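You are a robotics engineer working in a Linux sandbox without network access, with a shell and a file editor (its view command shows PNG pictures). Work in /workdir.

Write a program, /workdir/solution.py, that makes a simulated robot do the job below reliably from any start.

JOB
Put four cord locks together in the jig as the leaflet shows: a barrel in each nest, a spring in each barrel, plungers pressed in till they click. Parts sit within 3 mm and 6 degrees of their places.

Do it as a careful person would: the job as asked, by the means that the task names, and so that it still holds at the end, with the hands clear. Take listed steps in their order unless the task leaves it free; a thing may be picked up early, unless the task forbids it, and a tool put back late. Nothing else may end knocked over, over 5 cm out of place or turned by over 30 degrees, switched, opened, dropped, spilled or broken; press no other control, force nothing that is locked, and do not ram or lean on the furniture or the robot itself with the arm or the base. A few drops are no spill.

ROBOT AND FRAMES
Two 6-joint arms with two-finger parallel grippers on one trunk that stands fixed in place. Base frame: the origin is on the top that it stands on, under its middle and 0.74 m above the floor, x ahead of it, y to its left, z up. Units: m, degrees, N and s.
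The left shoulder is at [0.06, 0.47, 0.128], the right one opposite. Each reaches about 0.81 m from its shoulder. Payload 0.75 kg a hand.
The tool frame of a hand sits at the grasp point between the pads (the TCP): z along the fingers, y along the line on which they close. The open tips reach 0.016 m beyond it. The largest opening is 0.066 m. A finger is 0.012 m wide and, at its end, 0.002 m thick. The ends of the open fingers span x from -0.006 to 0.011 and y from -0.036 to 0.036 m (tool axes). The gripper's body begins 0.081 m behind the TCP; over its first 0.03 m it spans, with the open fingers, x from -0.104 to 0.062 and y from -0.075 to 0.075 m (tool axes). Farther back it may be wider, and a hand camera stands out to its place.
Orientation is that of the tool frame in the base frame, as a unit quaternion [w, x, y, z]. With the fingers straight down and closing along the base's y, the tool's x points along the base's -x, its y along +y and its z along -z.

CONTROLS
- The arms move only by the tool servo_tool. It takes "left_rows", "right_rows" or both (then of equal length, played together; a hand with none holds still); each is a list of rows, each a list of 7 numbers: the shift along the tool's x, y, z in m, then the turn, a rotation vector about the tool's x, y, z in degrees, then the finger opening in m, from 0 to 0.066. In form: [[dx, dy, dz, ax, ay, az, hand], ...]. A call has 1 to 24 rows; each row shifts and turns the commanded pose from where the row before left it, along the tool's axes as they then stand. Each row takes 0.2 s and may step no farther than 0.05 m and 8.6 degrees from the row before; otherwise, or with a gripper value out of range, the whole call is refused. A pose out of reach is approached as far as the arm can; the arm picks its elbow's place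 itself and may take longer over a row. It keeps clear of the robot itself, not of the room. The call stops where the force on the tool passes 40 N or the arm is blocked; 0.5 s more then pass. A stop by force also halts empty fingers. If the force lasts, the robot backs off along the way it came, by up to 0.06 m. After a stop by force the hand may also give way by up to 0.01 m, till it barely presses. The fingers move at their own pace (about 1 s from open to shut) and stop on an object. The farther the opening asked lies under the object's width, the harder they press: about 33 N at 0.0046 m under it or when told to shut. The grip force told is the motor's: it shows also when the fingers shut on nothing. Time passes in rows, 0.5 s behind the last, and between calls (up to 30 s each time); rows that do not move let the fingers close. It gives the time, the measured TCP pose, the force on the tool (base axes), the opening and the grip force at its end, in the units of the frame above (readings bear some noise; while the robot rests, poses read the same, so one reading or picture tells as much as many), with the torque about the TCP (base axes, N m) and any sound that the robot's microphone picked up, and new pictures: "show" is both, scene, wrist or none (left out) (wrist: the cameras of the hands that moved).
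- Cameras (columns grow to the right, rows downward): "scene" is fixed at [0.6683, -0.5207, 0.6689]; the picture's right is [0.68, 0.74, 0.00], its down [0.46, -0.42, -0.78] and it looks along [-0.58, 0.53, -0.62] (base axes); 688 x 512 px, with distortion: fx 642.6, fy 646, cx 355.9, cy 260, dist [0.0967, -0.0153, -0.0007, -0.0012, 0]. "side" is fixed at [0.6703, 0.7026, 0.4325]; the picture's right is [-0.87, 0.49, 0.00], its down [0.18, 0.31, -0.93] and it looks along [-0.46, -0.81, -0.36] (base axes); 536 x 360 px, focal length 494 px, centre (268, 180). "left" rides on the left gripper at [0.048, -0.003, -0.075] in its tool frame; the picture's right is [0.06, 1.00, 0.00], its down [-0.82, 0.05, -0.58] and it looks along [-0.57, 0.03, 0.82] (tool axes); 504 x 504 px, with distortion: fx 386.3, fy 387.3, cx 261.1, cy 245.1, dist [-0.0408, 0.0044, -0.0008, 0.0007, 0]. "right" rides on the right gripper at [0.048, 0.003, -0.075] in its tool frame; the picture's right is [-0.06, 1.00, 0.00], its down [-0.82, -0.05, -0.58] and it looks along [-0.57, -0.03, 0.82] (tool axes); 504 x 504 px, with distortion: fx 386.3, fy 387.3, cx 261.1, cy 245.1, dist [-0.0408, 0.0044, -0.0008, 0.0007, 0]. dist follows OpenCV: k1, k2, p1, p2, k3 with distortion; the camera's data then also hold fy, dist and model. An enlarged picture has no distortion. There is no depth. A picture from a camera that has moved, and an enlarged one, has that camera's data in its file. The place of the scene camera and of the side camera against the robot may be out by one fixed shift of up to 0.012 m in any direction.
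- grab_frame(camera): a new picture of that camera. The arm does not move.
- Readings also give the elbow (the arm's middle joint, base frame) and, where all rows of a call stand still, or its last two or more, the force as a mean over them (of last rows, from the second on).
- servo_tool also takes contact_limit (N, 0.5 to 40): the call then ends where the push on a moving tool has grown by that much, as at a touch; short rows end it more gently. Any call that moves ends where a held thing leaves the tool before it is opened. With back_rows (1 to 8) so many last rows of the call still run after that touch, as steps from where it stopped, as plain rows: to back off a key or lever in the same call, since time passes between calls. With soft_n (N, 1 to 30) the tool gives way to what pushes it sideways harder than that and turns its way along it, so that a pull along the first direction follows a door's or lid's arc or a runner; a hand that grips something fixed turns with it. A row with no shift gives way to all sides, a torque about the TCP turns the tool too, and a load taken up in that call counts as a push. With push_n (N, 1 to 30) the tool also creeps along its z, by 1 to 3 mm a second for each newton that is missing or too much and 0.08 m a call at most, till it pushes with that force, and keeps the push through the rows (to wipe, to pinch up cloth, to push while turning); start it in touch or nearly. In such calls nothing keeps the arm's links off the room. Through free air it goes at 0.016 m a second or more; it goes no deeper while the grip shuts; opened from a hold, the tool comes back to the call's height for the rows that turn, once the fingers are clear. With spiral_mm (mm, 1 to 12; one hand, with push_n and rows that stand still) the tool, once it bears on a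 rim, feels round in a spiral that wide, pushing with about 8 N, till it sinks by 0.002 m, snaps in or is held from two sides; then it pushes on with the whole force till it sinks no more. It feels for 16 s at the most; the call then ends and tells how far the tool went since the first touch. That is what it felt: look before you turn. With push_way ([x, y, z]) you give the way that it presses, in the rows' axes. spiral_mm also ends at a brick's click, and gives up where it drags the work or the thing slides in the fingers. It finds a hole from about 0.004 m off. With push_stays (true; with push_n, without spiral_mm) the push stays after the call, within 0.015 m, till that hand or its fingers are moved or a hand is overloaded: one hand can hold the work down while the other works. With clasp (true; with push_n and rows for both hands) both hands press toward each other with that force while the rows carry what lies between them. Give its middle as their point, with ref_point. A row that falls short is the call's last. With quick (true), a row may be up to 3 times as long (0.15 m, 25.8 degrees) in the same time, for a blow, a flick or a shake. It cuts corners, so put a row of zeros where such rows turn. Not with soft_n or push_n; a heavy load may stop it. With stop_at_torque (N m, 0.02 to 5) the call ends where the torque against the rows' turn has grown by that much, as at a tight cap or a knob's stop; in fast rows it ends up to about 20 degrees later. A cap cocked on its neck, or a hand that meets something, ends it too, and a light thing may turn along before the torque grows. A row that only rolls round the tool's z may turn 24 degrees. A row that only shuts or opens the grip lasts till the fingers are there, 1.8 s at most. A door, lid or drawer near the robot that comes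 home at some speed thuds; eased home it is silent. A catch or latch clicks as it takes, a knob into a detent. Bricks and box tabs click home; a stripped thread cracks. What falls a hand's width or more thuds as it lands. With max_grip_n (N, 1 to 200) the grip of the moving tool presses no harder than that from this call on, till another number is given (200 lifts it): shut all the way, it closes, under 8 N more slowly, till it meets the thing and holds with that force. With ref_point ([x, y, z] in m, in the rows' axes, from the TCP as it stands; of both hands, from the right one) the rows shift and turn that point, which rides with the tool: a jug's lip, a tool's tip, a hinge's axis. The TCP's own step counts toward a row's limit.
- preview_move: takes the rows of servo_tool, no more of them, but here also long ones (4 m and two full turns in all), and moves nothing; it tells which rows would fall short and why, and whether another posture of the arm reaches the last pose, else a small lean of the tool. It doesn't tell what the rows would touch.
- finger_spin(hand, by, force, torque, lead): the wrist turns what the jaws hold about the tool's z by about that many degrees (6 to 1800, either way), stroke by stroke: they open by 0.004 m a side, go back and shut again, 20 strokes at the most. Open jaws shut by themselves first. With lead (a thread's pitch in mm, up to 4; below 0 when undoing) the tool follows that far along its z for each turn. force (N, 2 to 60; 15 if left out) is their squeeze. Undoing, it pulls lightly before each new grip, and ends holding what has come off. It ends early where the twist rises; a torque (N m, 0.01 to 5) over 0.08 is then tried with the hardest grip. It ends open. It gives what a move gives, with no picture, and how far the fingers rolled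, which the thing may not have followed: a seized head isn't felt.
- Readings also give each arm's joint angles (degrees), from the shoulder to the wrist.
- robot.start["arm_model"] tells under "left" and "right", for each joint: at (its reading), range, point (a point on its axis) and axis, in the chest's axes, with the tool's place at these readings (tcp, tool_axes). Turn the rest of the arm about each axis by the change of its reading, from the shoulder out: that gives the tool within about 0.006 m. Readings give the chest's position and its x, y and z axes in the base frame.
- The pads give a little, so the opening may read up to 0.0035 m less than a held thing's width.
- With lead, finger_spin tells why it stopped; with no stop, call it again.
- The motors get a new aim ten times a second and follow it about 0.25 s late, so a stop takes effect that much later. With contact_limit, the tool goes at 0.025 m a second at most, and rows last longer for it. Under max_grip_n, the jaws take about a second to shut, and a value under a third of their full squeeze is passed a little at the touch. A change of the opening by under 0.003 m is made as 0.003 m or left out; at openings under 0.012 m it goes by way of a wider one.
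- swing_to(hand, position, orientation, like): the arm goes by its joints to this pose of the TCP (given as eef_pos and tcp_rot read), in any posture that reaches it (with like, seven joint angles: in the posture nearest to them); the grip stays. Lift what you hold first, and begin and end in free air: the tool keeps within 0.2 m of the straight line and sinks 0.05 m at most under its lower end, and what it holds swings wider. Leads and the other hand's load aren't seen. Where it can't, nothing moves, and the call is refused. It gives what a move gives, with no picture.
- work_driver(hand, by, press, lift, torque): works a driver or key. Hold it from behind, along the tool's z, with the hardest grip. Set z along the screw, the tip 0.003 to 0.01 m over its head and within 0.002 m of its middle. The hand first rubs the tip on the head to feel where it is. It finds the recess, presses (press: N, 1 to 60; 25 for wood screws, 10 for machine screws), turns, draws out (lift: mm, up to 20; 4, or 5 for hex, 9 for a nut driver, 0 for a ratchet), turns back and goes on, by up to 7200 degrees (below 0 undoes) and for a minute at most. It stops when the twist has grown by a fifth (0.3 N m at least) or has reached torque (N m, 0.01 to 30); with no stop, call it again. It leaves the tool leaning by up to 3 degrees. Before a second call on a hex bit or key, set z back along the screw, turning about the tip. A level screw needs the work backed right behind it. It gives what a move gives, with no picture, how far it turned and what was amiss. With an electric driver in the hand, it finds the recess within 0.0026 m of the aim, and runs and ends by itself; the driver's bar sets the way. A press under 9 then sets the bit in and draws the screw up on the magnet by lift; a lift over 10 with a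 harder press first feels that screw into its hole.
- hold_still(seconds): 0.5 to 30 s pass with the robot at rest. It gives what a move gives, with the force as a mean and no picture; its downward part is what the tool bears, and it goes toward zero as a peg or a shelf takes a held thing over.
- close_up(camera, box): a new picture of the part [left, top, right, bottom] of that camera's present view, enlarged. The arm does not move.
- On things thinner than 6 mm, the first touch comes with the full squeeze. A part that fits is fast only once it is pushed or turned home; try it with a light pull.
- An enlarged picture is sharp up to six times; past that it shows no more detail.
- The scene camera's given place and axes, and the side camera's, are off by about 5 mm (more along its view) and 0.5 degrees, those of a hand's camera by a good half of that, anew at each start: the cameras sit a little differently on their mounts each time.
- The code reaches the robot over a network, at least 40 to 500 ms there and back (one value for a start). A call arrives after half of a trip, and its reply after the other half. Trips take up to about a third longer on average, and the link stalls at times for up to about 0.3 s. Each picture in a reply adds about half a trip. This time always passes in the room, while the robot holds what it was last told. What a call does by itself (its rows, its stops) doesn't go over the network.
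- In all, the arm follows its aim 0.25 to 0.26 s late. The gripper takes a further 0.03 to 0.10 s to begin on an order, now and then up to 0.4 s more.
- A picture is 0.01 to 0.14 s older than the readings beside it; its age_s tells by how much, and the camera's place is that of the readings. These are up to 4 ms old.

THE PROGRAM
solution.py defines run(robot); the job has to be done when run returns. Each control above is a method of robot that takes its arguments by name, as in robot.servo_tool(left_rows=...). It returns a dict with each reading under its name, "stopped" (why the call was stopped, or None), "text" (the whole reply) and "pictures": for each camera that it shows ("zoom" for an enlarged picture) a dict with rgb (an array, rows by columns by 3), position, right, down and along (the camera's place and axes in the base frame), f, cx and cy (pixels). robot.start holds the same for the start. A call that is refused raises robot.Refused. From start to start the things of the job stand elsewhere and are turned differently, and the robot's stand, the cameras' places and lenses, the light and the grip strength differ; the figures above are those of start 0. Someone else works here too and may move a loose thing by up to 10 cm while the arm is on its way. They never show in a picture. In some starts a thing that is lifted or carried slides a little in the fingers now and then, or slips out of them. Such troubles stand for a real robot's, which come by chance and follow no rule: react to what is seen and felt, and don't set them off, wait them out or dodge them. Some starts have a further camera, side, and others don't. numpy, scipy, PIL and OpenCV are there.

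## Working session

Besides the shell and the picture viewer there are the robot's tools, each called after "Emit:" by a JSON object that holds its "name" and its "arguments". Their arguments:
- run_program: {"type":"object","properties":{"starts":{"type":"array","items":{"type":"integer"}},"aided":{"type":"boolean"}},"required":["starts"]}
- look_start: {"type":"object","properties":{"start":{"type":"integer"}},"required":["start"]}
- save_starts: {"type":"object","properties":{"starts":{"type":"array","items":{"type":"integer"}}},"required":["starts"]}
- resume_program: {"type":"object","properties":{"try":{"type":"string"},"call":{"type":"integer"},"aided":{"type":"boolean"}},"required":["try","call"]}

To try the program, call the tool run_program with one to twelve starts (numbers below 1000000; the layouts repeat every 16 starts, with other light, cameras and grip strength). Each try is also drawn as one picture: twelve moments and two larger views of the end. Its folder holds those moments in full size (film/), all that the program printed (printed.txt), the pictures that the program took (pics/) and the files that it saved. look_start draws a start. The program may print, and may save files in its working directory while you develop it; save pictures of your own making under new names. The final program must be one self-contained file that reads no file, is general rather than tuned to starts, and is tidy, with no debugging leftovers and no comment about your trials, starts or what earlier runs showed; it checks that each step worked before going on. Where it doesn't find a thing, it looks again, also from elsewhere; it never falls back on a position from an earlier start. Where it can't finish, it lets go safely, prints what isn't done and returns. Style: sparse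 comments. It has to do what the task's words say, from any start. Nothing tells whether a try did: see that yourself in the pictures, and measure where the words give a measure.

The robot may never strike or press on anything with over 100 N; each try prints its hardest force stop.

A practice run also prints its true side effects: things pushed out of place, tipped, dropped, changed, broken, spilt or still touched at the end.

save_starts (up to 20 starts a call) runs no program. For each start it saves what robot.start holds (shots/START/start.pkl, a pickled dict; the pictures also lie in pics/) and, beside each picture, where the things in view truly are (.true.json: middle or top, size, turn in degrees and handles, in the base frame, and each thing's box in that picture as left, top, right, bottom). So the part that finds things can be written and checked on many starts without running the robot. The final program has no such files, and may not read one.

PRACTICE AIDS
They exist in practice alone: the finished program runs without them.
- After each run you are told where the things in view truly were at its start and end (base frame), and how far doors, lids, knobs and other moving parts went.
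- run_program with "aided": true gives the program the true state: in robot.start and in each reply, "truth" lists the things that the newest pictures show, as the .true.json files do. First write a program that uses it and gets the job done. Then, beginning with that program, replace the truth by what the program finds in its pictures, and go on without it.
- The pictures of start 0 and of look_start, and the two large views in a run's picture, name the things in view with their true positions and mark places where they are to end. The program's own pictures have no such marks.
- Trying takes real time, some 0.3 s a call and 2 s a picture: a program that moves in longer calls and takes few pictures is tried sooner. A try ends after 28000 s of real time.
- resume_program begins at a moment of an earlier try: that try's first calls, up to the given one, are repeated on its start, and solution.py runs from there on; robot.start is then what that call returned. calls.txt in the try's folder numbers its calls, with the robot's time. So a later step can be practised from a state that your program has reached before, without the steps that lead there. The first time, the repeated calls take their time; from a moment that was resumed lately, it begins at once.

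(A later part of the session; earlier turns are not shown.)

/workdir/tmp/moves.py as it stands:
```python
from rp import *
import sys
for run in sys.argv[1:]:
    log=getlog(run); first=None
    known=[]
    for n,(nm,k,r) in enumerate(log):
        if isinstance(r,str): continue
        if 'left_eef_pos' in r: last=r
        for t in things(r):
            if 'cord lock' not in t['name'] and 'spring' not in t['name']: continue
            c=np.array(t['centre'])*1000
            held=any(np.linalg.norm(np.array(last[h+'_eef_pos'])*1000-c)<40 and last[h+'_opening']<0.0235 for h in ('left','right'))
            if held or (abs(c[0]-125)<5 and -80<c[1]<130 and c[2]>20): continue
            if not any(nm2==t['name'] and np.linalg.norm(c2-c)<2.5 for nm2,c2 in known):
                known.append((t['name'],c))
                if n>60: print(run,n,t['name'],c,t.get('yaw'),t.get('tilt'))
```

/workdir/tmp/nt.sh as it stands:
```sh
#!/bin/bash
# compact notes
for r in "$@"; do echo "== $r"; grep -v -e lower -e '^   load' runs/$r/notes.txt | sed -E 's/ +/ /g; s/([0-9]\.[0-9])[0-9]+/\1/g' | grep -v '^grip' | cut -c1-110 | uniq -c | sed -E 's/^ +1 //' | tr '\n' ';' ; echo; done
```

View /workdir/tmp/o.png

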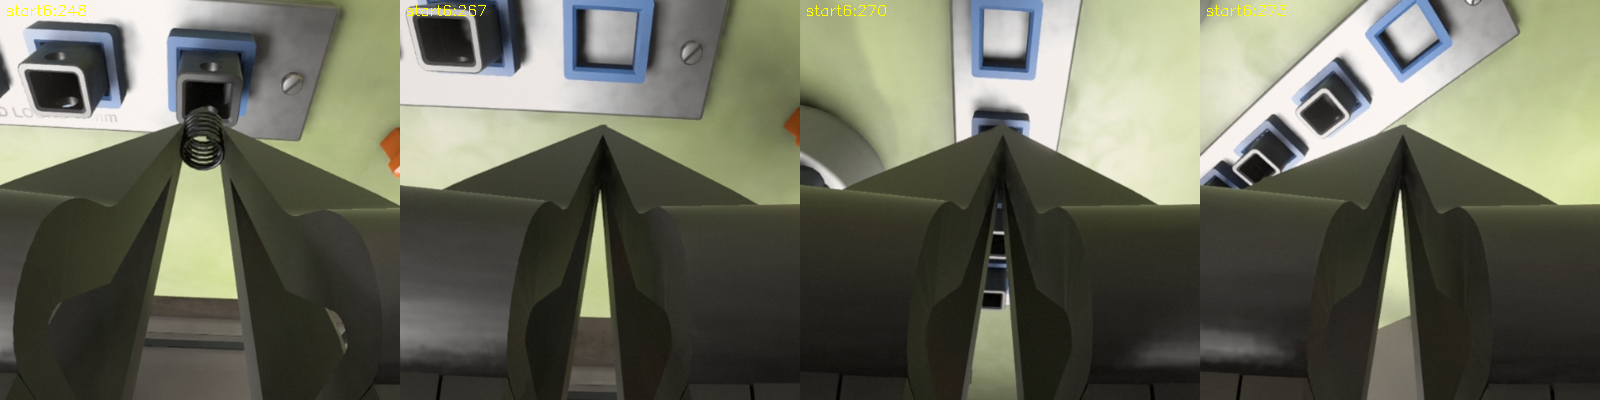

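```bash
cd /workdir
grep -v "lower" runs/016_start12/notes.txt | cut -c1-150; cat runs/016_start12/printed.txt | tail -5; tail -2 runs/016_start12/calls.txt; ./py tmp/moves.py 016_start12
```

```text
fill barrel 0 [9.26]
grip barrel left 0.0202 0.021 30.7623 [-0.67  0.81  0.1  -0.1   0.15 -0.13]
   load 0.8203 0.8203 [ 0.71  0.02 -0.46  0.14 -0.59  0.03]
insert barrel left 0 0.3736 30.6614 91.567
   seated barrel 0.7373 151 [-0.32 -0.09 -0.18 -0.13  0.7  -0.33]
fill barrel 1 []
fill barrel 1 [1.5]
TROUBLE the barrel is not where it was seen
fill barrel 1 []
fill barrel 1 []
fill barrel 1 [1.45]
grip barrel left 0.023 0.024 8.1814 [-0.75 -0.16 -1.94 -0.08 -0.09  0.08]
   load 0.7448 0.7448 [ 0.07 -0.02  0.15  0.28  0.05 -0.22]
insert barrel left 1 0.1975 7.8785 73.8347
   seated barrel 0.7625 162 [-0.07  0.37  0.14  0.26  0.18 -0.02]
fill barrel 2 []
fill barrel 2 []
fill barrel 2 []
fill barrel 2 []
fill barrel 2 []
fill barrel 2 []
fill barrel 2 [7.36]
grip barrel left 0.0202 0.021 24.0443 [ 1.09  0.42 -0.16 -0.04  0.05  0.07]
   load 0.7213 0.7213 [-0.28 -0.04 -0.67  0.02 -0.   -0.03]
insert barrel left 2 1.1584 24.0777 67.4249
   seated barrel 0.7893 135 [ 0.07 -0.04 -0.72  0.12  0.01 -0.01]
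fill barrel 3 []
fill barrel 3 []
fill barrel 3 []
fill barrel 3 []
fill barrel 3 []
fill barrel 3 []
fill barrel 3 []
fill barrel 3 []
fill barrel 3 []
fill barrel 3 []
fill barrel 3 []
fill barrel 3 []
fill barrel 3 []
fill barrel 3 []
fill barrel 3 []
fill barrel 3 []
fill barrel 3 []
fill barrel 3 []
fill barrel 3 []
fill barrel 3 []
fill barrel 3 []
fill barrel 3 []
fill barrel 3 []
fill barrel 3 []
Stopped: no barrel could be put into nest 4
Not done: the barrel in nest 4, the spring in nest 1, the spring in nest 2, the spring in nest 3, the spring in nest 4, the plunger in nest 1, the plunger in nest 2, the plunger in nest 3, the plunger in nest 4
730 1500.9 s preview_move
731 1504.4 s servo_tool
016_start12 143 cord lock barrel [243. 153.  16.] -71.0 0
```

View /workdir/runs/016_start12/film.png

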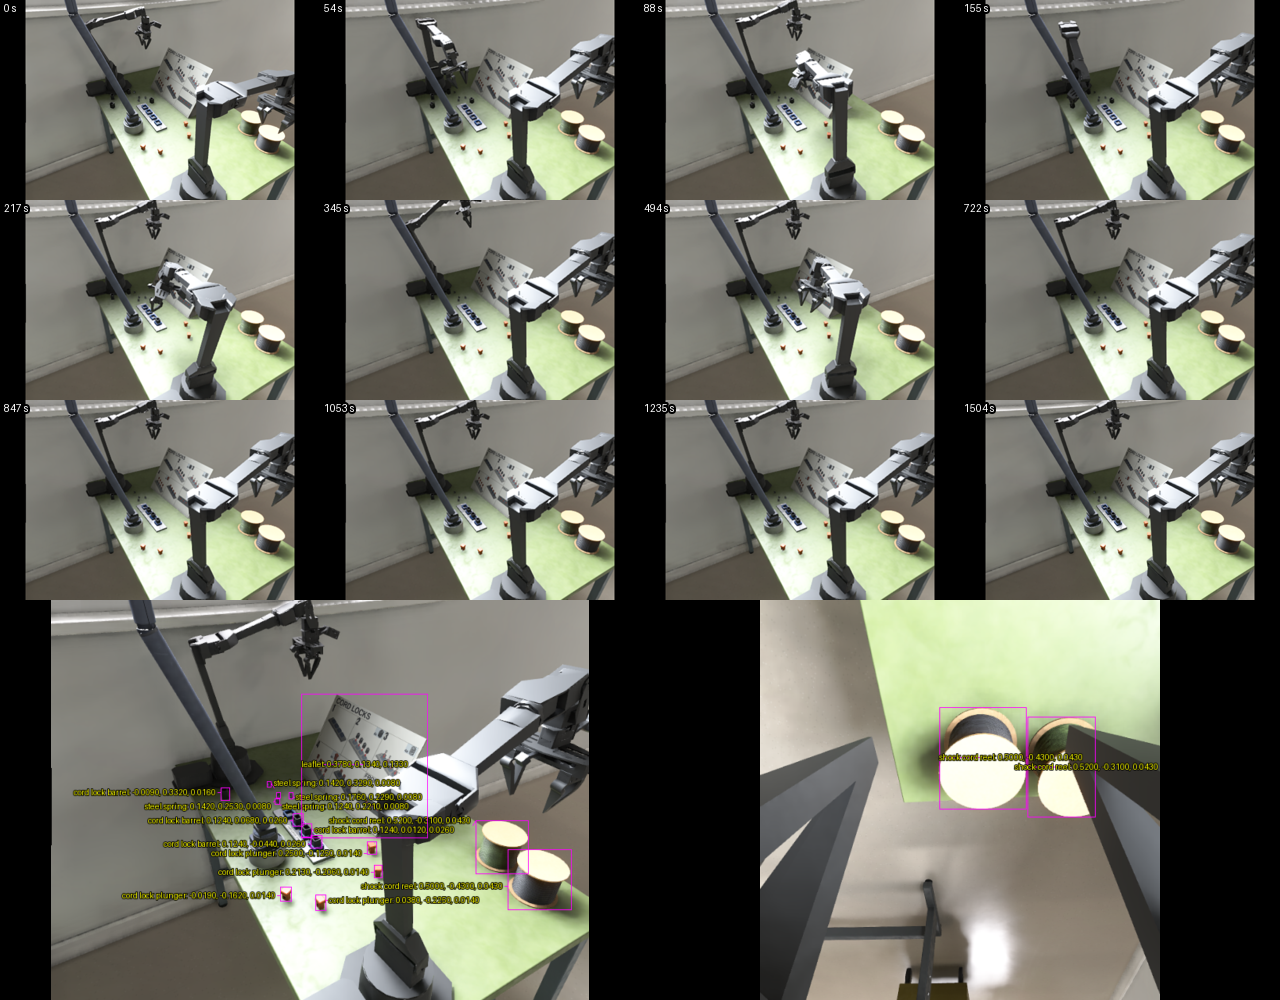

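```bash
cd /workdir && cat tmp/hu.py tmp/hunt.py rp.py; cat src/c_view.py
```

```text
from rp import *
import sys
run=sys.argv[1]; lo,hi=int(sys.argv[2]),int(sys.argv[3])
ims=[]
m,robot=load(run); m.note=lambda *a:None
robot.log=robot.log[:hi]
last={}
def sj(r,s,arm,view):
    if robot.n<lo: return
    last['v']=(view,arm,r is not None and round(r.support,2))
    im=view.rgb[...,::-1].copy()
    for t in things(robot.last):
        if 'lock' in t['name'] or 'spring' in t['name']:
            p=m.apply(m.inv(view.pose),[t['centre']])
            cv2.circle(im,tuple(view.project(p)[0].astype(int).tolist()),14,(255,0,255),1)
    for n in m.NESTS: cv2.circle(im,tuple(view.project(m.apply(m.inv(view.pose)@s.calibration.jig()@n,[(0,0,0.01)]))[0].astype(int).tolist()),5,(0,0,255),-1)
    cv2.putText(im,'%d %s j%s s%d'%(robot.n,arm.name[0],last['v'][2],arm.sightings),(5,30),0,1,(0,255,255),2); ims.append(im)
def sp(r,s,arm,view,*a):
    if robot.n<lo or not ims: return
    cv2.putText(ims[-1],' '.join(p.kind.name[0] for p in r),(5,60),0,1,(0,255,255),2)
hook(m.Bench,'see_jig',after=sj); hook(m.Bench,'see_parts',after=sp)
play(m,robot); print(len(ims))
mont(ims[:30],sys.argv[4],6,260)
from rp import *
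import sys
run=sys.argv[1]; lo,hi=int(sys.argv[2]),int(sys.argv[3]); spot=np.array(eval(sys.argv[4]))
ims=[]
m,robot=load(run); m.note=lambda *a:None
robot.log=robot.log[:hi]
def aft(r,s,arm,view,thorough=False):
    if robot.n<lo: return
    T=m.inv(view.pose)@m.pose(spot)
    px=view.project(T[None,:3,3])
    near=[(p.kind.name,round(m.norm(p.middle[:2]-spot[:2])*1000),p.standing) for p in s.parts if m.norm(p.middle[:2]-spot[:2])<0.03]
    print(robot.n,arm.name,px[0].round(),view.sees(px)[0],round(m.norm(T[:3,3]),2),near,thorough)
    if view.sees(px)[0] and T[2,3]>0:
        im=draw(m,view,[([(m.BARREL.shape,np.eye(4))],T)],1,None,str(robot.n))
        t=m.table_mask(view); im2=im.copy(); im2[t]=(255,0,255)
        u,v=np.clip(px[0].astype(int),80,424); ims.append(np.vstack([view.rgb[v-80:v+80,u-80:u+80,::-1],im2[v-80:v+80,u-80:u+80]]))
        cv2.putText(ims[-1],str(robot.n),(2,12),0,0.5,(0,255,255))
        pickle.dump((robot.last['pictures'][arm.name],view.pose,view.blind),open('tmp/hunt_%d.pkl'%robot.n,'wb'))
hook(m.Bench,'see_parts',after=aft)
play(m,robot)
cv2.imwrite('tmp/o.png',np.hstack(ims[:10]))
"""replay: ns,robot=load(run[,src]); then hook and ns['run'](robot)"""
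import pickle,cv2,numpy as np,sys,glob,types,time
from mont import mont
np.set_printoptions(precision=2,suppress=True,linewidth=220)
class Refused(Exception): pass
class End(BaseException): pass
def unpack(r):
    r=dict(r); r['pictures']={k:{a:(cv2.imdecode(b,1) if a=='rgb' else b) for a,b in p.items()} for k,p in r.get('pictures',{}).items()}; return r
def folder(run): return sorted(glob.glob(f'/workdir/runs/{run}*'),key=len)[0]
def getlog(run): return pickle.load(open(folder(run)+'/log.pkl','rb'))
class Replay:
    Refused=Refused
    def __init__(s,log,strict=True): s.log=log; s.n=0; s.start=unpack(log[0][2]); s.last=s.start; s.strict=strict; s.truth=things(s.start)
    def __getattr__(s,name):
        def call(**k):
            s.n+=1
            if s.n>=len(s.log): raise End('log ends')
            n,kk,r=s.log[s.n]
            if n!=name: raise End(f'diverged at {s.n}: {name} vs {n}')
            if isinstance(r,str): raise Refused(r)
            s.last=unpack(r); return s.last
        return call
def things(r):
    t=r.get('truth',[]); return t['things'] if isinstance(t,dict) else t
def load(run,src=None):
    text=open(src or folder(run)+'/solution.py').read().split('# ---------------------------------------------------------------- dev recorder')[0]
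    m=types.ModuleType('sol'); exec(compile(text,src or folder(run)+'/solution.py','exec'),m.__dict__)
    return m,Replay(getlog(run))
def hook(owner,name,after=None,before=None):
    f=getattr(owner,name)
    def g(*a,**k):
        if before: before(*a,**k)
        r=f(*a,**k)
        if after: after(r,*a,**k)
        return r
    setattr(owner,name,g)
def play(m,robot):
    try: m.run(robot)
    except (End,m.Trouble) as e: print("END",e)
def draw(m,view,items,scale=1,box=None,label='',gamma=0.8):
    im=cv2.resize((255*(view.rgb[...,::-1]/255.)**gamma).astype(np.uint8),None,fx=scale,fy=scale,interpolation=cv2.INTER_CUBIC)
    allp=[]
    for it in items:
        o=m.Outline(view,it[0],it[1],it[2] if len(it)>2 else (),spacing=3)
        px=o.pixels(it[1]); allp.append(px)
        for u,v in (px+0.5)*scale-0.5: cv2.circle(im,(int(u*16),int(v*16)),10,it[3] if len(it)>3 else (0,0,255),-1,cv2.LINE_AA,4)
    if box=='auto':
        p=np.concatenate(allp); c=(p.min(0)+p.max(0))/2; h=(p.max(0)-p.min(0)).max()/2+15
        box=[max(0,c[0]-h),max(0,c[1]-h),c[0]+h,c[1]+h]
    if box is not None: im=im[int(box[1]*scale):int(box[3]*scale),int(box[0]*scale):int(box[2]*scale)].copy()
    for k,l in enumerate(str(label).split('\n')):
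        cv2.putText(im,l,(5,18+18*k),0,0.55,(0,0,0),3);cv2.putText(im,l,(5,18+18*k),0,0.55,(0,255,255),1)
    return im
def scatter(x,y,bad,title='',size=420):
    im=np.full((size,size,3),255,np.uint8); x,y=np.array(x,float),np.array(y,float)
    u=30+(x-x.min())/np.ptp(x)*(size-45); v=size-25-(y-y.min())/np.ptp(y)*(size-50)
    for a,b,c in zip(u,v,bad): cv2.circle(im,(int(a),int(b)),2,(0,0,255) if c else (0,160,0),-1)
    cv2.putText(im,'%s x %.0f..%.0f y %.0f..%.0f'%(title,x.min(),x.max(),y.min(),y.max()),(5,14),0,0.45,(0,0,0)); return im


# ---------------------------------------------------------------- pictures

class View:
    """One picture with its lens and the camera's pose."""
    BORDER = 60

    def __init__(self, picture):
        self.rgb = np.asarray(picture['rgb'], np.uint8)
        self.pose = pose(picture['position'], Rotation.from_matrix(
            np.array([picture['right'], picture['down'], picture['along']]).T).as_matrix())
        self.f = np.array([picture['f'], picture.get('fy', picture['f'])], float)
        self.centre = np.array([picture['cx'], picture['cy']], float) - 0.5
        self.dist = np.array(picture.get('dist', np.zeros(5)), float)
        self.size = np.array(self.rgb.shape[1::-1])
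        self.tone = cv2.GaussianBlur(np.log(self.rgb.astype(np.float32) + 20), (0, 0), 0.6)
        self.blind = np.zeros(self.rgb.shape[:2], np.uint8)

    def ridges(self):
        """For eight directions, where the picture has an edge across that direction."""
        dx, dy = (cv2.Sobel(self.tone, cv2.CV_32F, *order, scale=1.4 / 8) for order in ((1, 0), (0, 1)))
        maps = []
        for angle in np.arange(8) * np.pi / 8:
            slope = (dx * np.float32(np.cos(angle)) + dy * np.float32(np.sin(angle))) ** 2
            slope = slope[..., 0] + slope[..., 1] + slope[..., 2]
            clear = slope / (slope + 0.08 ** 2) * (self.blind == 0)
            maps.append(np.pad(cv2.GaussianBlur(clear, (0, 0), 1.2) - cv2.GaussianBlur(clear, (0, 0), 5), self.BORDER))
        return maps

    def project(self, points):
        """Pixels of points given in the camera's frame."""
        x, y = np.clip(points[:, :2] / np.maximum(points[:, 2:], 1e-4), -1.6, 1.6).T
        k1, k2, p1, p2, k3 = self.dist
        r2 = x * x + y * y
        gain = 1 + r2 * (k1 + r2 * (k2 + r2 * k3))
        return np.c_[x * gain + 2 * p1 * x * y + p2 * (r2 + 2 * x * x),
                     y * gain + 2 * p2 * x * y + p1 * (r2 + 2 * y * y)] * self.f + self.centre

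    def rays(self, pixels):
        matrix = np.array([[self.f[0], 0, self.centre[0]], [0, self.f[1], self.centre[1]], [0, 0, 1]])
        flat = cv2.undistortPoints(np.array(pixels, float).reshape(-1, 1, 2), matrix, self.dist)[:, 0]
        return np.c_[flat, np.ones(len(flat))]

    def on_plane(self, pixels, height):
        rays = self.rays(pixels) @ self.pose[:3, :3].T
        return self.pose[:3, 3] + rays * (height - self.pose[2, 3]) / np.minimum(rays[:, 2:], -0.05)

    def mask_fingers(self, tool, opening):
        self.blind[:] = 0
        for outer, tip, inner in self.project(apply(tool, finger_lines(opening).reshape(-1, 3))).reshape(2, 3, 2, 2):
            ends = [line[0] + 1000 * unit(line[1] - line[0]) for line in (inner, outer)]
            cv2.fillPoly(self.blind, [np.array([outer[0], *tip, *ends], np.int32)], 1)
        self.blind = cv2.dilate(self.blind, np.ones((7, 7), np.uint8))
        self.__dict__.pop('ridges', None)

    def sees(self, pixels, margin=3):
        inside = ((pixels >= margin) & (pixels <= self.size - 1 - margin)).all(1)
        col, row = np.clip(np.round(pixels).astype(int), 0, self.size - 1).T
        return inside & (self.blind[row, col] == 0)


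def sample(image, pixels):
    pixels = pixels.astype(np.float32)
    return cv2.remap(image, pixels[..., 0], pixels[..., 1], cv2.INTER_LINEAR, borderMode=cv2.BORDER_REPLICATE)


class Outline:
    """Points on the visible edges of a rigid group [(shape, place in the group)] standing at T in the camera."""

    def __init__(self, view, group, T, others=(), spacing=4.0):
        points, along, edge = [], [], []
        for number, (shape, place) in enumerate(group):
            ids = shape.edges(inv(T @ place)[:3, 3])
            start, end = apply(place, shape.start[ids]), apply(place, shape.end[ids])
            length = norm(view.project(apply(T, end)) - view.project(apply(T, start)))
            count = np.minimum(np.round(length / spacing + 0.2), 60).astype(int)
            which = np.repeat(np.arange(len(ids)), count)
            share = (np.arange(len(which)) - np.repeat(np.cumsum(count) - count, count) + 0.5) / count[which]
            points.append(start[which] + share[:, None] * (end - start)[which])
            along.append(unit(end - start)[which])
            edge.append(ids[which] + 10000 * number)
        points, along, edge = np.concatenate(points), np.concatenate(along), np.concatenate(edge)
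        seen = apply(T, points)
        keep = view.sees(view.project(seen)) & (seen[:, 2] > 0.02)
        for shape, at in [(shape, T @ place) for shape, place in group] + list(others):
            pixels, cover = view.project(seen), view.project(apply(at, shape.vertices))
            near = keep & ((pixels >= cover.min(0) - 1) & (pixels <= cover.max(0) + 1)).all(1)
            if near.any():
                keep[near] = ~shape.hides(apply(inv(at), seen[near]), inv(at)[:3, 3])
        self.view, self.points, self.along, self.edge = view, points[keep], along[keep], edge[keep]

    def pixels(self, T):
        return self.view.project(apply(T, self.points))

    def normals(self, T):
        step = unit(self.view.project(apply(T, self.points + self.along * 1e-4)) - self.pixels(T))
        return np.c_[step[:, 1], -step[:, 0]]

    def slopes(self, T, offsets):
        """Contrast across each point at the given offsets, averaged with its neighbours on the same edge."""
        pixels, normals = self.pixels(T), self.normals(T)
        spots = pixels[:, None] + offsets[None, :, None] * normals[:, None]
        slope = sample(self.view.tone, spots + 0.7 * normals[:, None]) - \
            sample(self.view.tone, spots - 0.7 * normals[:, None])
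        total, count = slope.copy(), np.ones(len(slope))
        for k in (-2, -1, 1, 2):
            same = np.roll(self.edge, k) == self.edge
            total[same] += np.roll(slope, k, axis=0)[same]
            count += same
        return norm(total) / count[:, None]

    def jacobian(self, T):
        pixels, normals = self.pixels(T), self.normals(T)
        return np.stack([np.einsum('nj,nj->n', self.pixels(T @ untwist(step)) - pixels, normals)
                         for step in np.eye(6) * 1e-5], axis=1) / 1e-5

    def misses(self, T, reach):
        """For each point the offset to the likeliest edge in the picture, and how clear that edge is."""
        offsets = np.arange(-reach - 1, reach + 1.01, 0.5)
        slope = self.slopes(T, offsets)
        inner = slope[:, 1:-1]
        peak = (inner >= slope[:, :-2]) & (inner > slope[:, 2:])
        worth = peak * inner / (inner + 0.15) * np.exp(-0.5 * (offsets[1:-1] / (0.6 * reach)) ** 2)
        best = worth.argmax(1) + 1
        low, mid, high = (slope[np.arange(len(slope)), best + k] for k in (-1, 0, 1))
        miss = offsets[best] + 0.25 * np.clip((high - low) / np.maximum(2 * mid - low - high, 1e-6), -2, 2)
        return miss, (worth.max(1) > 0) * mid ** 2 / (mid ** 2 + 0.06 ** 2)


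class Fit:
    """Moves a group from T until its edges lie on the picture's. `spread` tells how far T may be off."""

    def __init__(self, view, group, T, spread, others=(), reaches=(8, 6, 4, 3, 2, 2), prior=None):
        prior = T if prior is None else prior
        stiffness = np.diag(np.asarray(spread, float) ** -2)
        self.T, self.support, self.count, self.cov = T, 0.0, 0, np.linalg.inv(stiffness)
        for reach in reaches:
            outline = Outline(view, group, T, others)
            if len(outline.points) < 12:
                return
            miss, clear = outline.misses(T, reach)
            J, off, step = outline.jacobian(T), twist(inv(prior) @ T), np.zeros(6)
            for width in np.linspace(0.6, 0.25, 5) * reach:
                weight = clear / (1 + ((miss - J @ step) / width) ** 2) ** 2 / (0.6 * reach) ** 2
                normal = J.T @ (J * weight[:, None]) + stiffness
                step = np.linalg.solve(normal, J.T @ (weight * miss) - stiffness @ off)
            T = T @ untwist(step)
        self.T, self.count, self.cov = T, len(miss), np.linalg.inv(normal)
        self.support = float(np.mean(clear * np.exp(-0.5 * ((miss - J @ step) / 0.7) ** 2)))

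    def evidence(self):
        return (self.support - 0.35) * np.sqrt(self.count)


def search(view, group, seeds, spread, others=(), radius=20, keep=3, prior=None):
    """Slides each seed's outline over the picture, fits from the best few places and returns the best fit."""
    found, width = [], 2 * radius + 1
    for T in seeds:
        outline = Outline(view, group, T, others)
        if len(outline.points) < 12:
            continue
        normals = outline.normals(T)
        ways = np.round(np.arctan2(normals[:, 1], normals[:, 0]) / (np.pi / 8)).astype(int) % 8
        corners = np.round(outline.pixels(T)).astype(int) + View.BORDER - radius
        score = sum(view.ridges[way][row:row + width, col:col + width] for way, (col, row) in zip(ways, corners))
        depth = apply(T, outline.points)[:, 2].mean()
        for row, col in np.argwhere((score == ndimage.maximum_filter(score, 7)) & (score >= 0.6 * score.max())):
            shift = np.r_[(np.array([col, row]) - radius) / view.f * depth, 0]
            found.append((score[row, col] / (len(ways) + 10), shifted(T, shift), T if prior is None else prior))
    found.sort(key=lambda entry: -entry[0])
    fits = [Fit(view, group, start, spread, others, prior=centre) for _, start, centre in found[:keep]]
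    return max(fits, key=Fit.evidence, default=None)
```

```bash
cd /workdir && OMP_NUM_THREADS=1 timeout 550 ./py tmp/hu.py 016_start12 40 230 tmp/o.png
```

```text
END log ends
22
```

View /workdir/tmp/o.png

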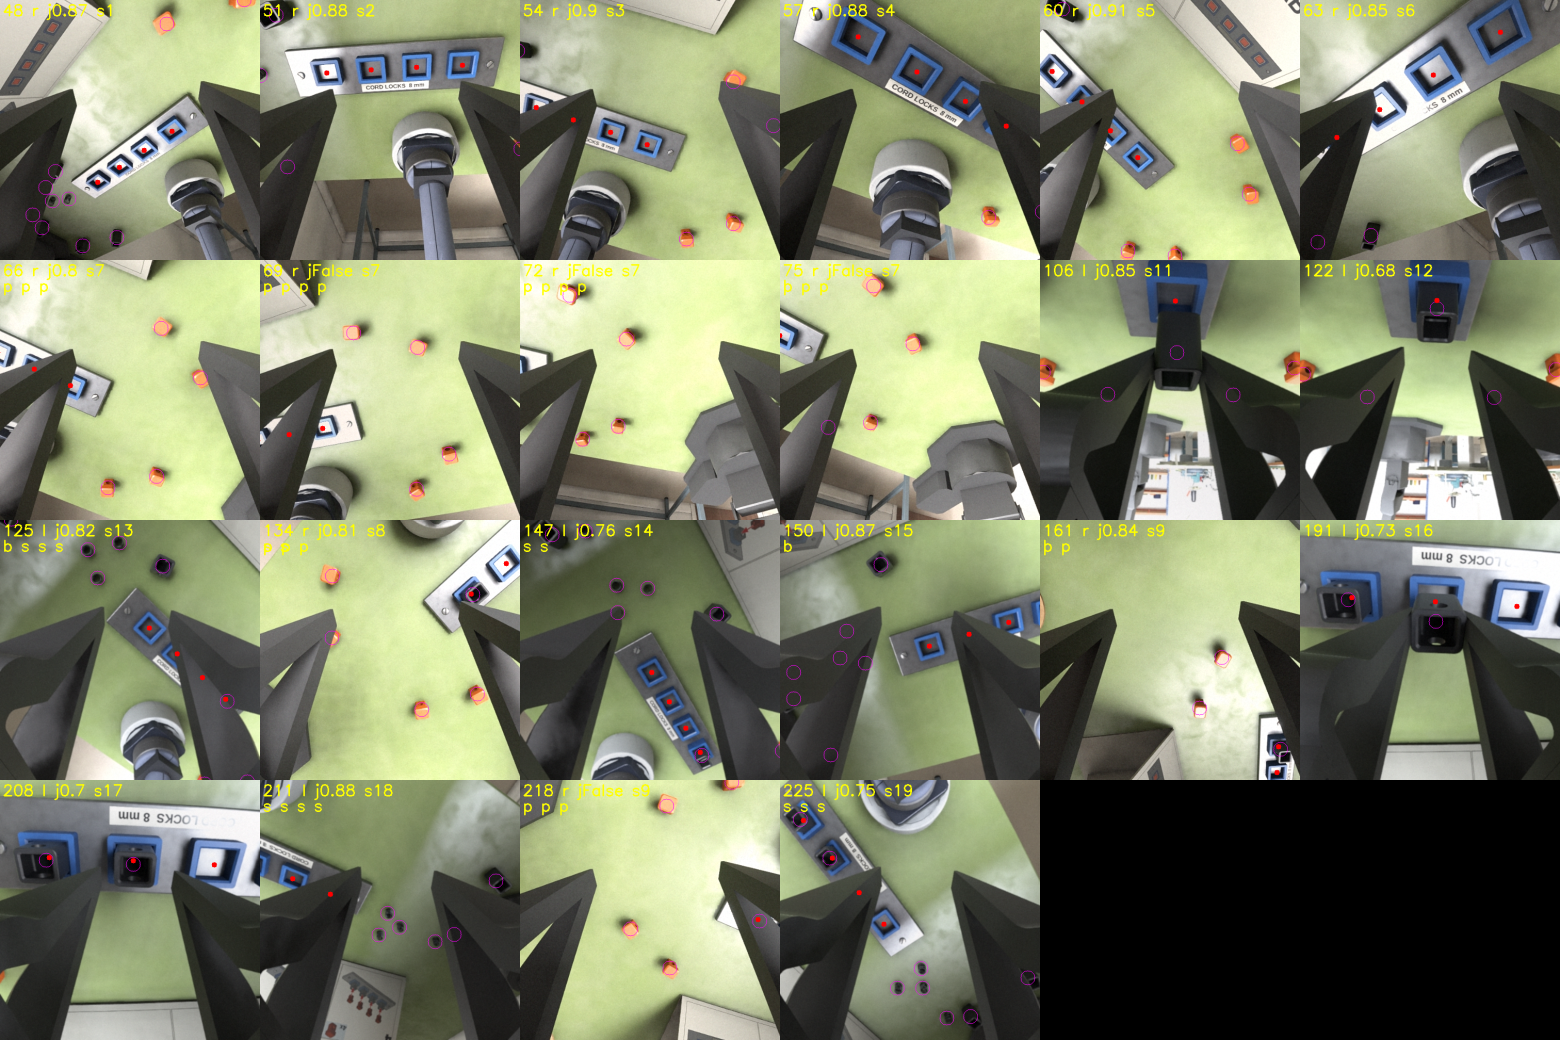

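```bash
cd /workdir && cat tmp/collect.py; (OMP_NUM_THREADS=1 timeout 570 ./py tmp/hunt.py 016_start12 1 500 "(-0.009,0.332,0)" | grep left)
```

```text
from rp import *
import sys,os
os.makedirs('tmp/vs',exist_ok=True)
for run in sys.argv[1:]:
    m,robot=load(run); m.note=lambda *a:None
    D=[]
    def bef(s,arm,view,*a,**k):
        jig=m.inv(view.pose)@s.calibration.jig(); taken=np.zeros_like(view.blind)
        for shape,T in [(shape,jig@place) for shape,place in s.jig_group()]+s.in_hand(arm): taken|=m.silhouette(view,shape,T)
        D.append(dict(run=run,n=robot.n,pic=robot.log[robot.n][2]['pictures'][arm.name],final=view.pose.copy(),blind=np.packbits(view.blind),taken=np.packbits(cv2.dilate(taken,m.disc(7))),
                      truth=things(robot.last),known=[(p.kind.name,p.T.copy(),p.distance) for p in s.parts],jig=s.calibration.jig()))
    hook(m.Bench,'see_parts',before=bef)
    try: play(m,robot)
    except Exception as e: print('ERR',e)
    print(run,len(D),robot.n,len(robot.log)); pickle.dump(D,open(f'tmp/vs/{run}.pkl','wb'))
28 left [280. 378.] True 0.47 [] False
31 left [174. 389.] True 0.49 [] False
34 left [209. 556.] False 0.5 [] False
37 left [249. 465.] True 0.41 [] False
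87 left [105. 163.] True 0.22 [] False
125 left [-43. 146.] False 0.36 [] False
144 left [-117.  362.] False 0.32 [] False
147 left [-46. 135.] False 0.36 [] False
150 left [105. 442.] False 0.41 [] False
170 left [-143.  401.] False 0.36 [] False
211 left [449. 186.] True 0.34 [] False
225 left [470. 373.] False 0.4 [] False
243 left [-87. 228.] False 0.39 [] False
259 left [391. 397.] False 0.38 [] False
275 left [ 17. 363.] False 0.39 [] True
289 left [468. 430.] False 0.43 [] True
306 left [-10.  93.] False 0.2 [] False
344 left [485. -47.] False 0.35 [] False
362 left [462. 145.] True 0.33 [] False
380 left [502. 369.] False 0.41 [] False
398 left [427. 273.] False 0.39 [] False
416 left [520. 343.] False 0.4 [] True
432 left [104. 441.] False 0.41 [] True
446 left [456. 352.] False 0.38 [] True
464 left [440. 431.] False 0.42 [] True
482 left [ 93. 457.] False 0.43 [] True
496 left [458. 379.] False 0.39 [] True
```

View /workdir/tmp/o.png

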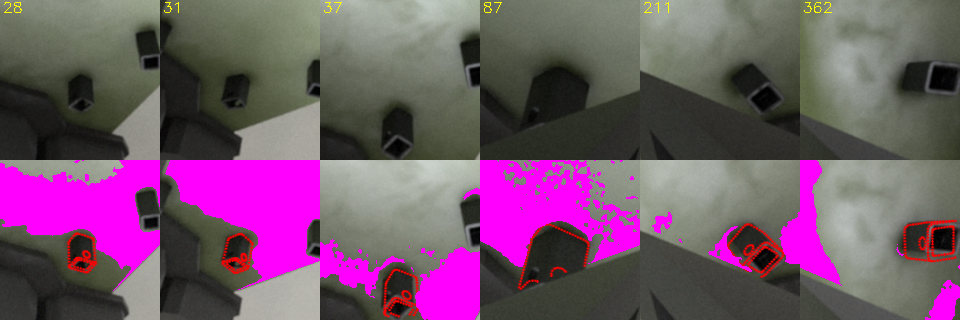

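```bash
cd /workdir
./py tmp/moves.py 016_start7 016_start10 016_start13 016_start20 016_start30 016_start3 016_start15 016_start18; for s in 18 20 3 6 7 10 12 13 15 30; do tail -1 runs/016_start$s/calls.txt; done; tmp/nt.sh 016_start18 016_start15 016_start20; cat tmp/t.py tmp/ev3.py tmp/ev4.py; ls tmp/vs
```

```text
016_start7 378 steel spring [ 142. -277.    8.] 115.0 0
016_start7 379 steel spring [ 169. -287.    8.] 121.0 0
016_start7 475 steel spring [126. -73.  20.] 31.0 0
016_start7 519 steel spring [126. -19.  20.] 28.0 0
016_start7 563 steel spring [126.  38.  20.] -167.0 0
016_start7 604 steel spring [126.  94.  20.] 9.0 0
016_start10 319 steel spring [ 171. -238.    8.] 64.0 0
016_start10 320 steel spring [ 181. -243.    8.] 64.0 0
016_start10 457 steel spring [126. -74.  20.] -36.0 0
016_start10 506 steel spring [126. -18.  20.] -19.0 0
016_start10 547 steel spring [126.  37.  20.] -180.0 0
016_start10 594 steel spring [126.  94.  20.] 154.0 0
016_start13 356 steel spring [  77. -323.    8.] 117.0 0
016_start13 357 steel spring [  54. -341.    8.] 119.0 0
016_start13 455 steel spring [126. -73.  20.] 32.0 0
016_start13 531 steel spring [126.  37.  20.] 37.0 0
016_start13 575 steel spring [126.  95.  20.] 154.0 0
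016_start20 87 cord lock barrel [ 4. 92. 16.] -59.0 0
016_start20 196 cord lock barrel [246. 242.  16.] 180.0 0
016_start20 490 steel spring [125. 123.  20.] 21.0 0
016_start20 533 steel spring [124.  69.  20.] 27.0 1
016_start20 584 steel spring [124.  12.  20.] 3.0 0
016_start20 635 steel spring [125. -43.  20.] -105.0 0
016_start30 496 steel spring [127. -17.  20.] -141.0 0
016_start30 515 cord lock plunger [ 36. 131.  14.] 104.0 0
016_start30 516 cord lock plunger [ 41. 143.  14.] 107.0 0
016_start30 558 steel spring [126.  38.  20.] 173.0 0
016_start3 439 steel spring [126. -73.  20.] 166.0 0
016_start3 485 steel spring [126. -17.  20.] 36.0 0
016_start3 530 steel spring [125.  38.  20.] 69.0 1
016_start3 569 steel spring [125.  94.  20.] -29.0 0
016_start15 501 steel spring [127. -18.  20.] 49.0 0
016_start15 546 steel spring [126.  38.  20.] -178.0 0
016_start18 467 steel spring [124. 124.  20.] 15.0 1
016_start18 551 steel spring [125.  12.  20.] 0.0 0
016_start18 800 steel spring [124. -45.  20.] 23.0 0
809 1420.3 s servo_tool
644 820.5 s servo_tool
580 839.7 s servo_tool
797 1251.1 s servo_tool
614 818.1 s servo_tool
603 764.1 s servo_tool
731 1504.4 s servo_tool
585 708.8 s servo_tool
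598 932.2 s servo_tool
622 895.8 s servo_tool
== 016_start18
fill barrel 0 [ inf 4.9 3.3 1.4];insert barrel left 0 0.3 1.2 56.7; seated barrel 0.8 158 [ 0.1 0.4 0.0 0.6 -0.0 -0.0];fill barrel 1 [ inf 4.5 2.5];insert barrel left 1 0.5 15.7 73.4; seated barrel 0.8 171 [-0. -0.5 0.2 -0.3 0.3 0.0];fill barrel 2 [12.9 4.0];insert barrel left 2 1.0 15.5 104.9; seated barrel 0.7 143 [ 0.4 0.2 0.7 0.2 0.2 -0.0];fill barrel 3 [11.3];insert barrel left 3 1.4 23.4 84.8; seated barrel 0.7 128 [-0.4 -0. -0.6 -0.0 -0.3 0.0];fill spring 0 [1. 1.4 1.0 5.0];insert spring left 0 23.6 7.9 60.7; seated spring 0.8 44 [-0.2 0.4 -0.3 -0.0 -0.0 0. ];fill spring 1 [0.9 0.4 5.4];insert spring left 1 23.2 0.4 75.3; seated spring 0.8 44 [-0.4 -0.1 -0.1 0.0 -0.0 -0. ];fill spring 2 [0.7 5.4];insert spring left 2 22.9 4.2 90.3; seated spring 0.8 42 [ 0.6 -0.1 -0.1 0.0 0.1 0. ];fill spring 3 [4.7];insert spring left 3 22.8 16.9 110.9; seated spring 0.8 42 [-0.3 0.0 -0.0 -0.0 -0.0 0. ];fill plunger 3 [ inf 6.1 6.4 6.4];insert plunger right 3 21.2 24.1 58.2;pressed 1; seated plunger 0.6 155 [-0.1 0.1 0.4 0.3 -0.3 -0.6];fill plunger 2 [ inf 3.2 3.3];insert plunger right 2 22.0 7.9 56.7;pressed 1; seated plunger 0.6 151 [ 0.0 -0.4 0.4 0.4 0.1 -0.6];fill plunger 1 [ inf 0.5];insert plunger right 1 22.1 1.0 67.0;pressed 1; seated plunger 0.6 146 [-0.0 -0.2 -0.2 -0.6 -0.0 0.1];     15 fill plunger 0 [inf];fill plunger 0 [5.9];insert plunger right 0 21.2 15.1 66.9;pressed 1; seated plunger 0.7 134 [-0.2 0.1 0.6 -0.1 0.0 -0.0];
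== 016_start15
fill barrel 3 [4.5 4. 3.4 3.9];insert barrel left 3 0.2 16.0 98.6; seated barrel 0.7 175 [-0.1 0.0 -0.2 0.2 -0.1 0.0];fill barrel 2 [1.6 0.7 0.7];insert barrel right 2 0.4 0.6 58.6; seated barrel 0.8 161 [ 0.1 0.3 0.2 0.3 -0.0 -0.1];fill barrel 1 [1.7 0.2];insert barrel right 1 0.3 0.2 77.4; seated barrel 0.8 158 [ 0.2 0.2 -0.0 0.6 -0.3 -0.3];fill barrel 0 [1.6];insert barrel right 0 -0.2 0.3 92.9; seated barrel 0.8 159 [-0.2 -0.3 -0.0 -0.5 0.3 -0.1];fill spring 3 [3.5 3.6 3.8 3.6];insert spring right 3 24.1 10.4 49.6; seated spring 0.8 26 [ 0.1 0.8 -0.2 -0.2 0.0 0. ];fill spring 2 [2.5 2.8 1.2];insert spring right 2 23.4 6.1 61.0; seated spring 0.6 42 [ 0.0 0.3 -0.2 -0.0 0.0 -0. ];fill spring 1 [2.0 2.4];insert spring right 1 22.5 16.3 73.5; seated spring 0.5 24 [ 0.0 -0.1 -0.1 0.0 0.0 0. ];fill spring 0 [2.0];insert spring right 0 23.7 14.9 90.3; seated spring 0.6 38 [-0.0 0.4 -0.2 -0.0 0. -0. ];fill plunger 0 [3.4 4.1 7.6 3.8];insert plunger left 0 22.0 13.9 61.4;pressed 1; seated plunger 0.6 151 [ 0.2 0.0 0.2 -0.1 -0.1 -0.0];fill plunger 1 [0.4 2.0 1.5];insert plunger left 1 21.6 0.3 64.3;pressed 1; seated plunger 0.5 137 [-0.0 0.3 0.7 0.2 0.2 0.5];fill plunger 2 [2.4 1.2 ];insert plunger left 2 20.5 7.8 79.6;pressed 1; seated plunger 0.6 133 [-0.2 0.2 0.2 0.2 -0.1 0.3 ];fill plunger 3 [2.4];insert plunger left 3 21.0 9.4 93.7;pressed 1; seated plunger 0.6 158 [-0.0 -0.6 0.0 -1.0 -0.1 0.5];
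== 016_start20
fill barrel 0 [ inf 1.3 1.7 10.5 ];TROUBLE the barrel is not where it was seen;fill barrel 0 [ inf 10.4 1.6];insert barrel left 0 0.7 8.7 58.1; seated barrel 0.7 179 [ 0.0 0.1 -0.4 0.6 0.3 -0.0];fill barrel 1 [20.8 7.5];insert barrel left 1 0.5 31.5 69.2; seated barrel 0.7 188 [-0.0 -0.1 -0.3 -0.1 0.4 -0.1];fill barrel 2 [19.7];set down barrel [252. 240. 0.] 0.0;fill barrel 2 [0.2];insert barrel left 2 0.1 0.2 90.5; seated barrel 0.7 173 [-0.0 0.3 0.1 0.4 -0.1 0.4];fill barrel 3 [];fill barrel 3 [3.4];insert barrel left 3 0.9 15.4 100.4; seated barrel 0.8 159 [ 0.0 -0. -0.1 0.2 -0.1 0.1];fill spring 0 [0.9 1.1 2.7 0.9];insert spring left 0 23.4 5.7 59.4; seated spring 0.5 42 [ 0.0 0.1 -0.1 -0.0 0.0 0. ];fill spring 1 [0.4 0.5 2.2];insert spring left 1 22.2 0.9 74.8; seated spring 0.6 42 [ 0.3 0.1 -0.0 -0.0 0.0 -0. ];fill spring 2 [0.3 2.0];insert spring left 2 22.3 0.6 89.5; seated spring 0.7 42 [ 0.5 -0.2 -0.1 0.0 0.1 0.0];fill spring 3 [2.0];insert spring left 3 23.2 17.6 93.7; seated spring 0.7 42 [-0.5 -0.1 -0.1 0.0 -0.1 -0. ];fill plunger 3 [10.4 6.3 8.3 1.5];insert plunger left 3 21.1 7.3 104.3;pressed 1; seated plunger 0.6 155 [-0.3 -0.3 0.3 -0.3 -0.1 1.0];fill plunger 2 [10.4 3.5 3.4];insert plunger right 2 21.4 7.6 56.1;pressed 1; seated plunger 0.6 139 [-0.2 0.0 1.1 -0.1 -0.4 -0.0];fill plunger 1 [10.2 0.4 ];insert plunger right 1 21.4 0.4 67.1;pressed 1; seated plunger 0.5 134 [-0.0 -0.4 0.2 -0.7 -0.1 0.2];fill plunger 0 [7.9];insert plunger right 0 21.4 7.0 75.7;pressed 1; seated plunger 0.7 127 [-0.3 0.0 0.6 -0.0 0.3 -0.2];
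from rp import *
import sys
import lib as m
from multiprocessing import Pool
m.note=lambda *a:None
L=pickle.load(open('tmp/layouts.pkl','rb'))
def setup(k):
    robot=Replay(getlog('011_start5')[:1]); job=m.Job(robot); B=k in (1,2,4,5,8,9,12)
    job.calibration.state[-3:]=(0.124,0.04,np.pi/2) if B else (0.126,0.01,np.pi/2); job.jig_known=True
    x,y=job.room.cells[...,0],job.room.cells[...,1]
    bare=((x>-0.1)&(x<0.45) if B else (x>-0.2)&(x<0.34))&(abs(y)<0.42)
    leaf=[t for t in L[k] if t['name']=='leaflet'] or [dict(centre=(0.38,0) if B else (-0.19,0),yaw=90)]
    p=m.apply(m.inv(m.upright(*leaf[0]['centre'][:2],0,leaf[0]['yaw']*m.DEG)),job.room.cells)
    job.room.mark(bare&~((abs(p[...,0])<0.21)&(abs(p[...,1])<0.097)))
    K={'barrel':m.BARREL,'spring':m.SPRING,'plunger':m.PLUNGER}
    job.parts=[m.Part(K[t['name'].split()[-1]],m.upright(*t['centre'][:2],0,t['yaw']*m.DEG),0.2) for t in L[k] if t['name'].split()[-1] in K]
    return job
def one(k):
    job=setup(k); out=[]
    for kind in (m.BARREL,m.SPRING,m.PLUNGER):
        supply=np.mean([p.middle for p in job.parts if p.kind is kind],axis=0)
        for number in np.argsort([-m.norm((job.calibration.jig()@n)[:3,3]-supply) for n in m.NESTS]):
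            number=int(number); ps=[p for p in job.parts if p.kind is kind]
            if not ps: continue
            plans=[job.plan(p,number,job.arms,0) for p in ps]; pl=min(plans,key=lambda p:p.cost)
            if not pl.arm: out.append('%s NONE %s'%(kind.name[0],[(p.middle[:2]*1000).round() for p in ps])); job.parts=[p for p in job.parts if p not in ps]; continue
            nc=job.to_nest(pl.arm,kind,pl.grasp[None],pl.width,number)[1].min()
            if pl.cost>4: out.append('%s%d%s(%d,%d) %.1f/%.1f t%d'%(kind.name[0],number,pl.arm.name[0],*pl.part.middle[:2]*1000,pl.cost-min(nc,8),nc,round(m.tilt_of(pl.grasp)/m.DEG)*np.sign((pl.part.T@pl.grasp)[2,0])))
            job.parts.remove(pl.part); job.filled[number].append(kind)
    return k,out
if __name__=='__main__':
    for k,out in Pool(2).map(one,[int(a) for a in sys.argv[1:]] or range(16)): print(k,' | '.join(out))
from rp import *
import lib as m,sys,collections
from multiprocessing import Pool
K={'barrel':m.BARREL,'spring':m.SPRING,'plunger':m.PLUNGER}
def views():
    D=[]
    for d in pickle.load(open('tmp/views.pkl','rb')):
        d=dict(d); d['old']=1; d['known']=[]; D.append(d)
    for f in sorted(glob.glob('tmp/vs/*.pkl')): D+=pickle.load(open(f,'rb'))[:36]
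    return D
def mk(d):
    if 'old' in d:
        v=m.View(d['pic']); v.blind=d['blind']; v.pose=d['final']; taken=np.zeros_like(v.blind)
        for n in m.NESTS: taken|=m.silhouette(v,m.NEST,m.inv(v.pose)@d['jig']@n)
    else:
        v=m.View(dict(d['pic'],rgb=cv2.imdecode(d['pic']['rgb'],1))); un=lambda a:np.unpackbits(a).reshape(504,504)
        v.blind=un(d['blind']); v.pose=d['final']; taken=un(d['taken'])
    return v,taken
def one(i):
    d=D[i]; v,taken=mk(d); R=[];miss=[]
    T=[(t['name'].split()[-1],np.array(t['centre']),t['yaw']) for t in d['truth'] if t['name'].split()[-1] in K and t['centre'][2]<0.0185]
    got=set()
    for p in m.find_parts(v,d["jig"],taken,[m.Part(K[k],t,ds) for k,t,ds in d['known']] if KNOWN else [],THOR):
        j=int(np.argmin([m.norm(p.middle[:2]-t[1][:2]) for t in T])) if T else None; e=m.norm(p.middle[:2]-T[j][1][:2]) if T else 1
        lab=T[j][0] if e<0.012 else ('near' if e<0.025 else 'none')
        if lab==p.kind.name: got.add(j)
        R.append(dict(i=i,kind=p.kind.name,lab=lab,score=p.score,st=p.standing,e=e,dist=p.distance,T=m.inv(v.pose)@p.T))
    table=m.table_mask(v)
    for j,t in enumerate(T):
        k=K[t[0]]; P=m.inv(v.pose)@m.upright(*t[1][:2],0,t[2]*m.DEG); px=v.project(m.apply(P,k.shape.vertices))
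        if j not in got and P[2,3]>0.05 and v.sees(px,8).all() and m.norm(P[:3,3])<0.40:
            f=m.fit_part(v,k,t[1],0,k.rests[:1])
            miss.append(dict(i=i,kind=t[0],T=f.T if f else P,dist=m.norm(P[:3,3]),sup=f.support if f else 0,so=m.stands_out(v,table,k,f.T) if f else 0))
    return R,miss
if __name__=='__main__':
    KNOWN,THOR=int(sys.argv[1]),int(sys.argv[2]); D=views(); t0=time.time()
    out=Pool(2).map(one,range(len(D))); R=sum([o[0] for o in out],[]); M=sum([o[1] for o in out],[])
    pickle.dump((R,M),open('tmp/ev3.pkl','wb'))
    print(time.time()-t0,len(D),'missed',collections.Counter(x['kind'] for x in M)); print(sorted(collections.Counter((x['kind'],x['lab'],bool(x['st'])) for x in R).items()))
    ims=[]
    for x in [x for x in R if x['kind']!=x['lab'] or not x['st']][:36]+M[:48]:
        v,_=mk(D[x['i']]); ims.append(cv2.resize(draw(m,v,[([(K[x['kind']].shape,np.eye(4))],x['T'])],3,'auto',''),(125,125)))
        cv2.putText(ims[-1],'F %s %.2f %.2f'%(x['kind'][:1],x['score'],x['dist']) if 'score' in x else 'M%s %.2f %.2f %.2f'%(x['kind'][:1],x['sup'],x['so'],x['dist']),(1,11),0,0.37,(0,255,255)); cv2.putText(ims[-1],str(x['i']),(1,121),0,0.37,(0,255,255))
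    mont(ims,'tmp/o.png',12,125)
from rp import *
import lib as m
sys.path.insert(0,'tmp'); import ev3
R,M=pickle.load(open('tmp/ev3.pkl','rb')); D=ev3.views()
for k in ('barrel','spring','plunger'):
    for near in (1,0):
        s=np.array([x['score'] for x in R if x['kind']==k==x['lab'] and x['st'] and (x['dist']<0.22)==near])
        print(k,near,len(s),np.percentile(s,[0,2,5,10,25,50]))
bad=[x for x in R if (x['kind']!=x['lab'] and not 466<=x['i']<=471) or not x['st']]
ims=[]
for x in sorted(bad,key=lambda x:-x['score']):
    v,_=ev3.mk(D[x['i']]); ims.append(cv2.resize(draw(m,v,[([(ev3.K[x['kind']].shape,np.eye(4))],x['T'])],3,'auto',''),(150,150)))
    cv2.putText(ims[-1],'%s%s %.2f %.2f'%(x['kind'][:1],'S' if x['st'] else 'L',x['score'],x['dist']),(1,13),0,0.5,(0,255,255)); cv2.putText(ims[-1],str(x['i']),(1,146),0,0.45,(0,255,255))
mont(ims,'tmp/o.png',10,150)
009_start3.pkl
011_start0.pkl
011_start1.pkl
011_start11.pkl
011_start14.pkl
011_start2.pkl
011_start5.pkl
014_start1.pkl
014_start2.pkl
014_start4.pkl
```

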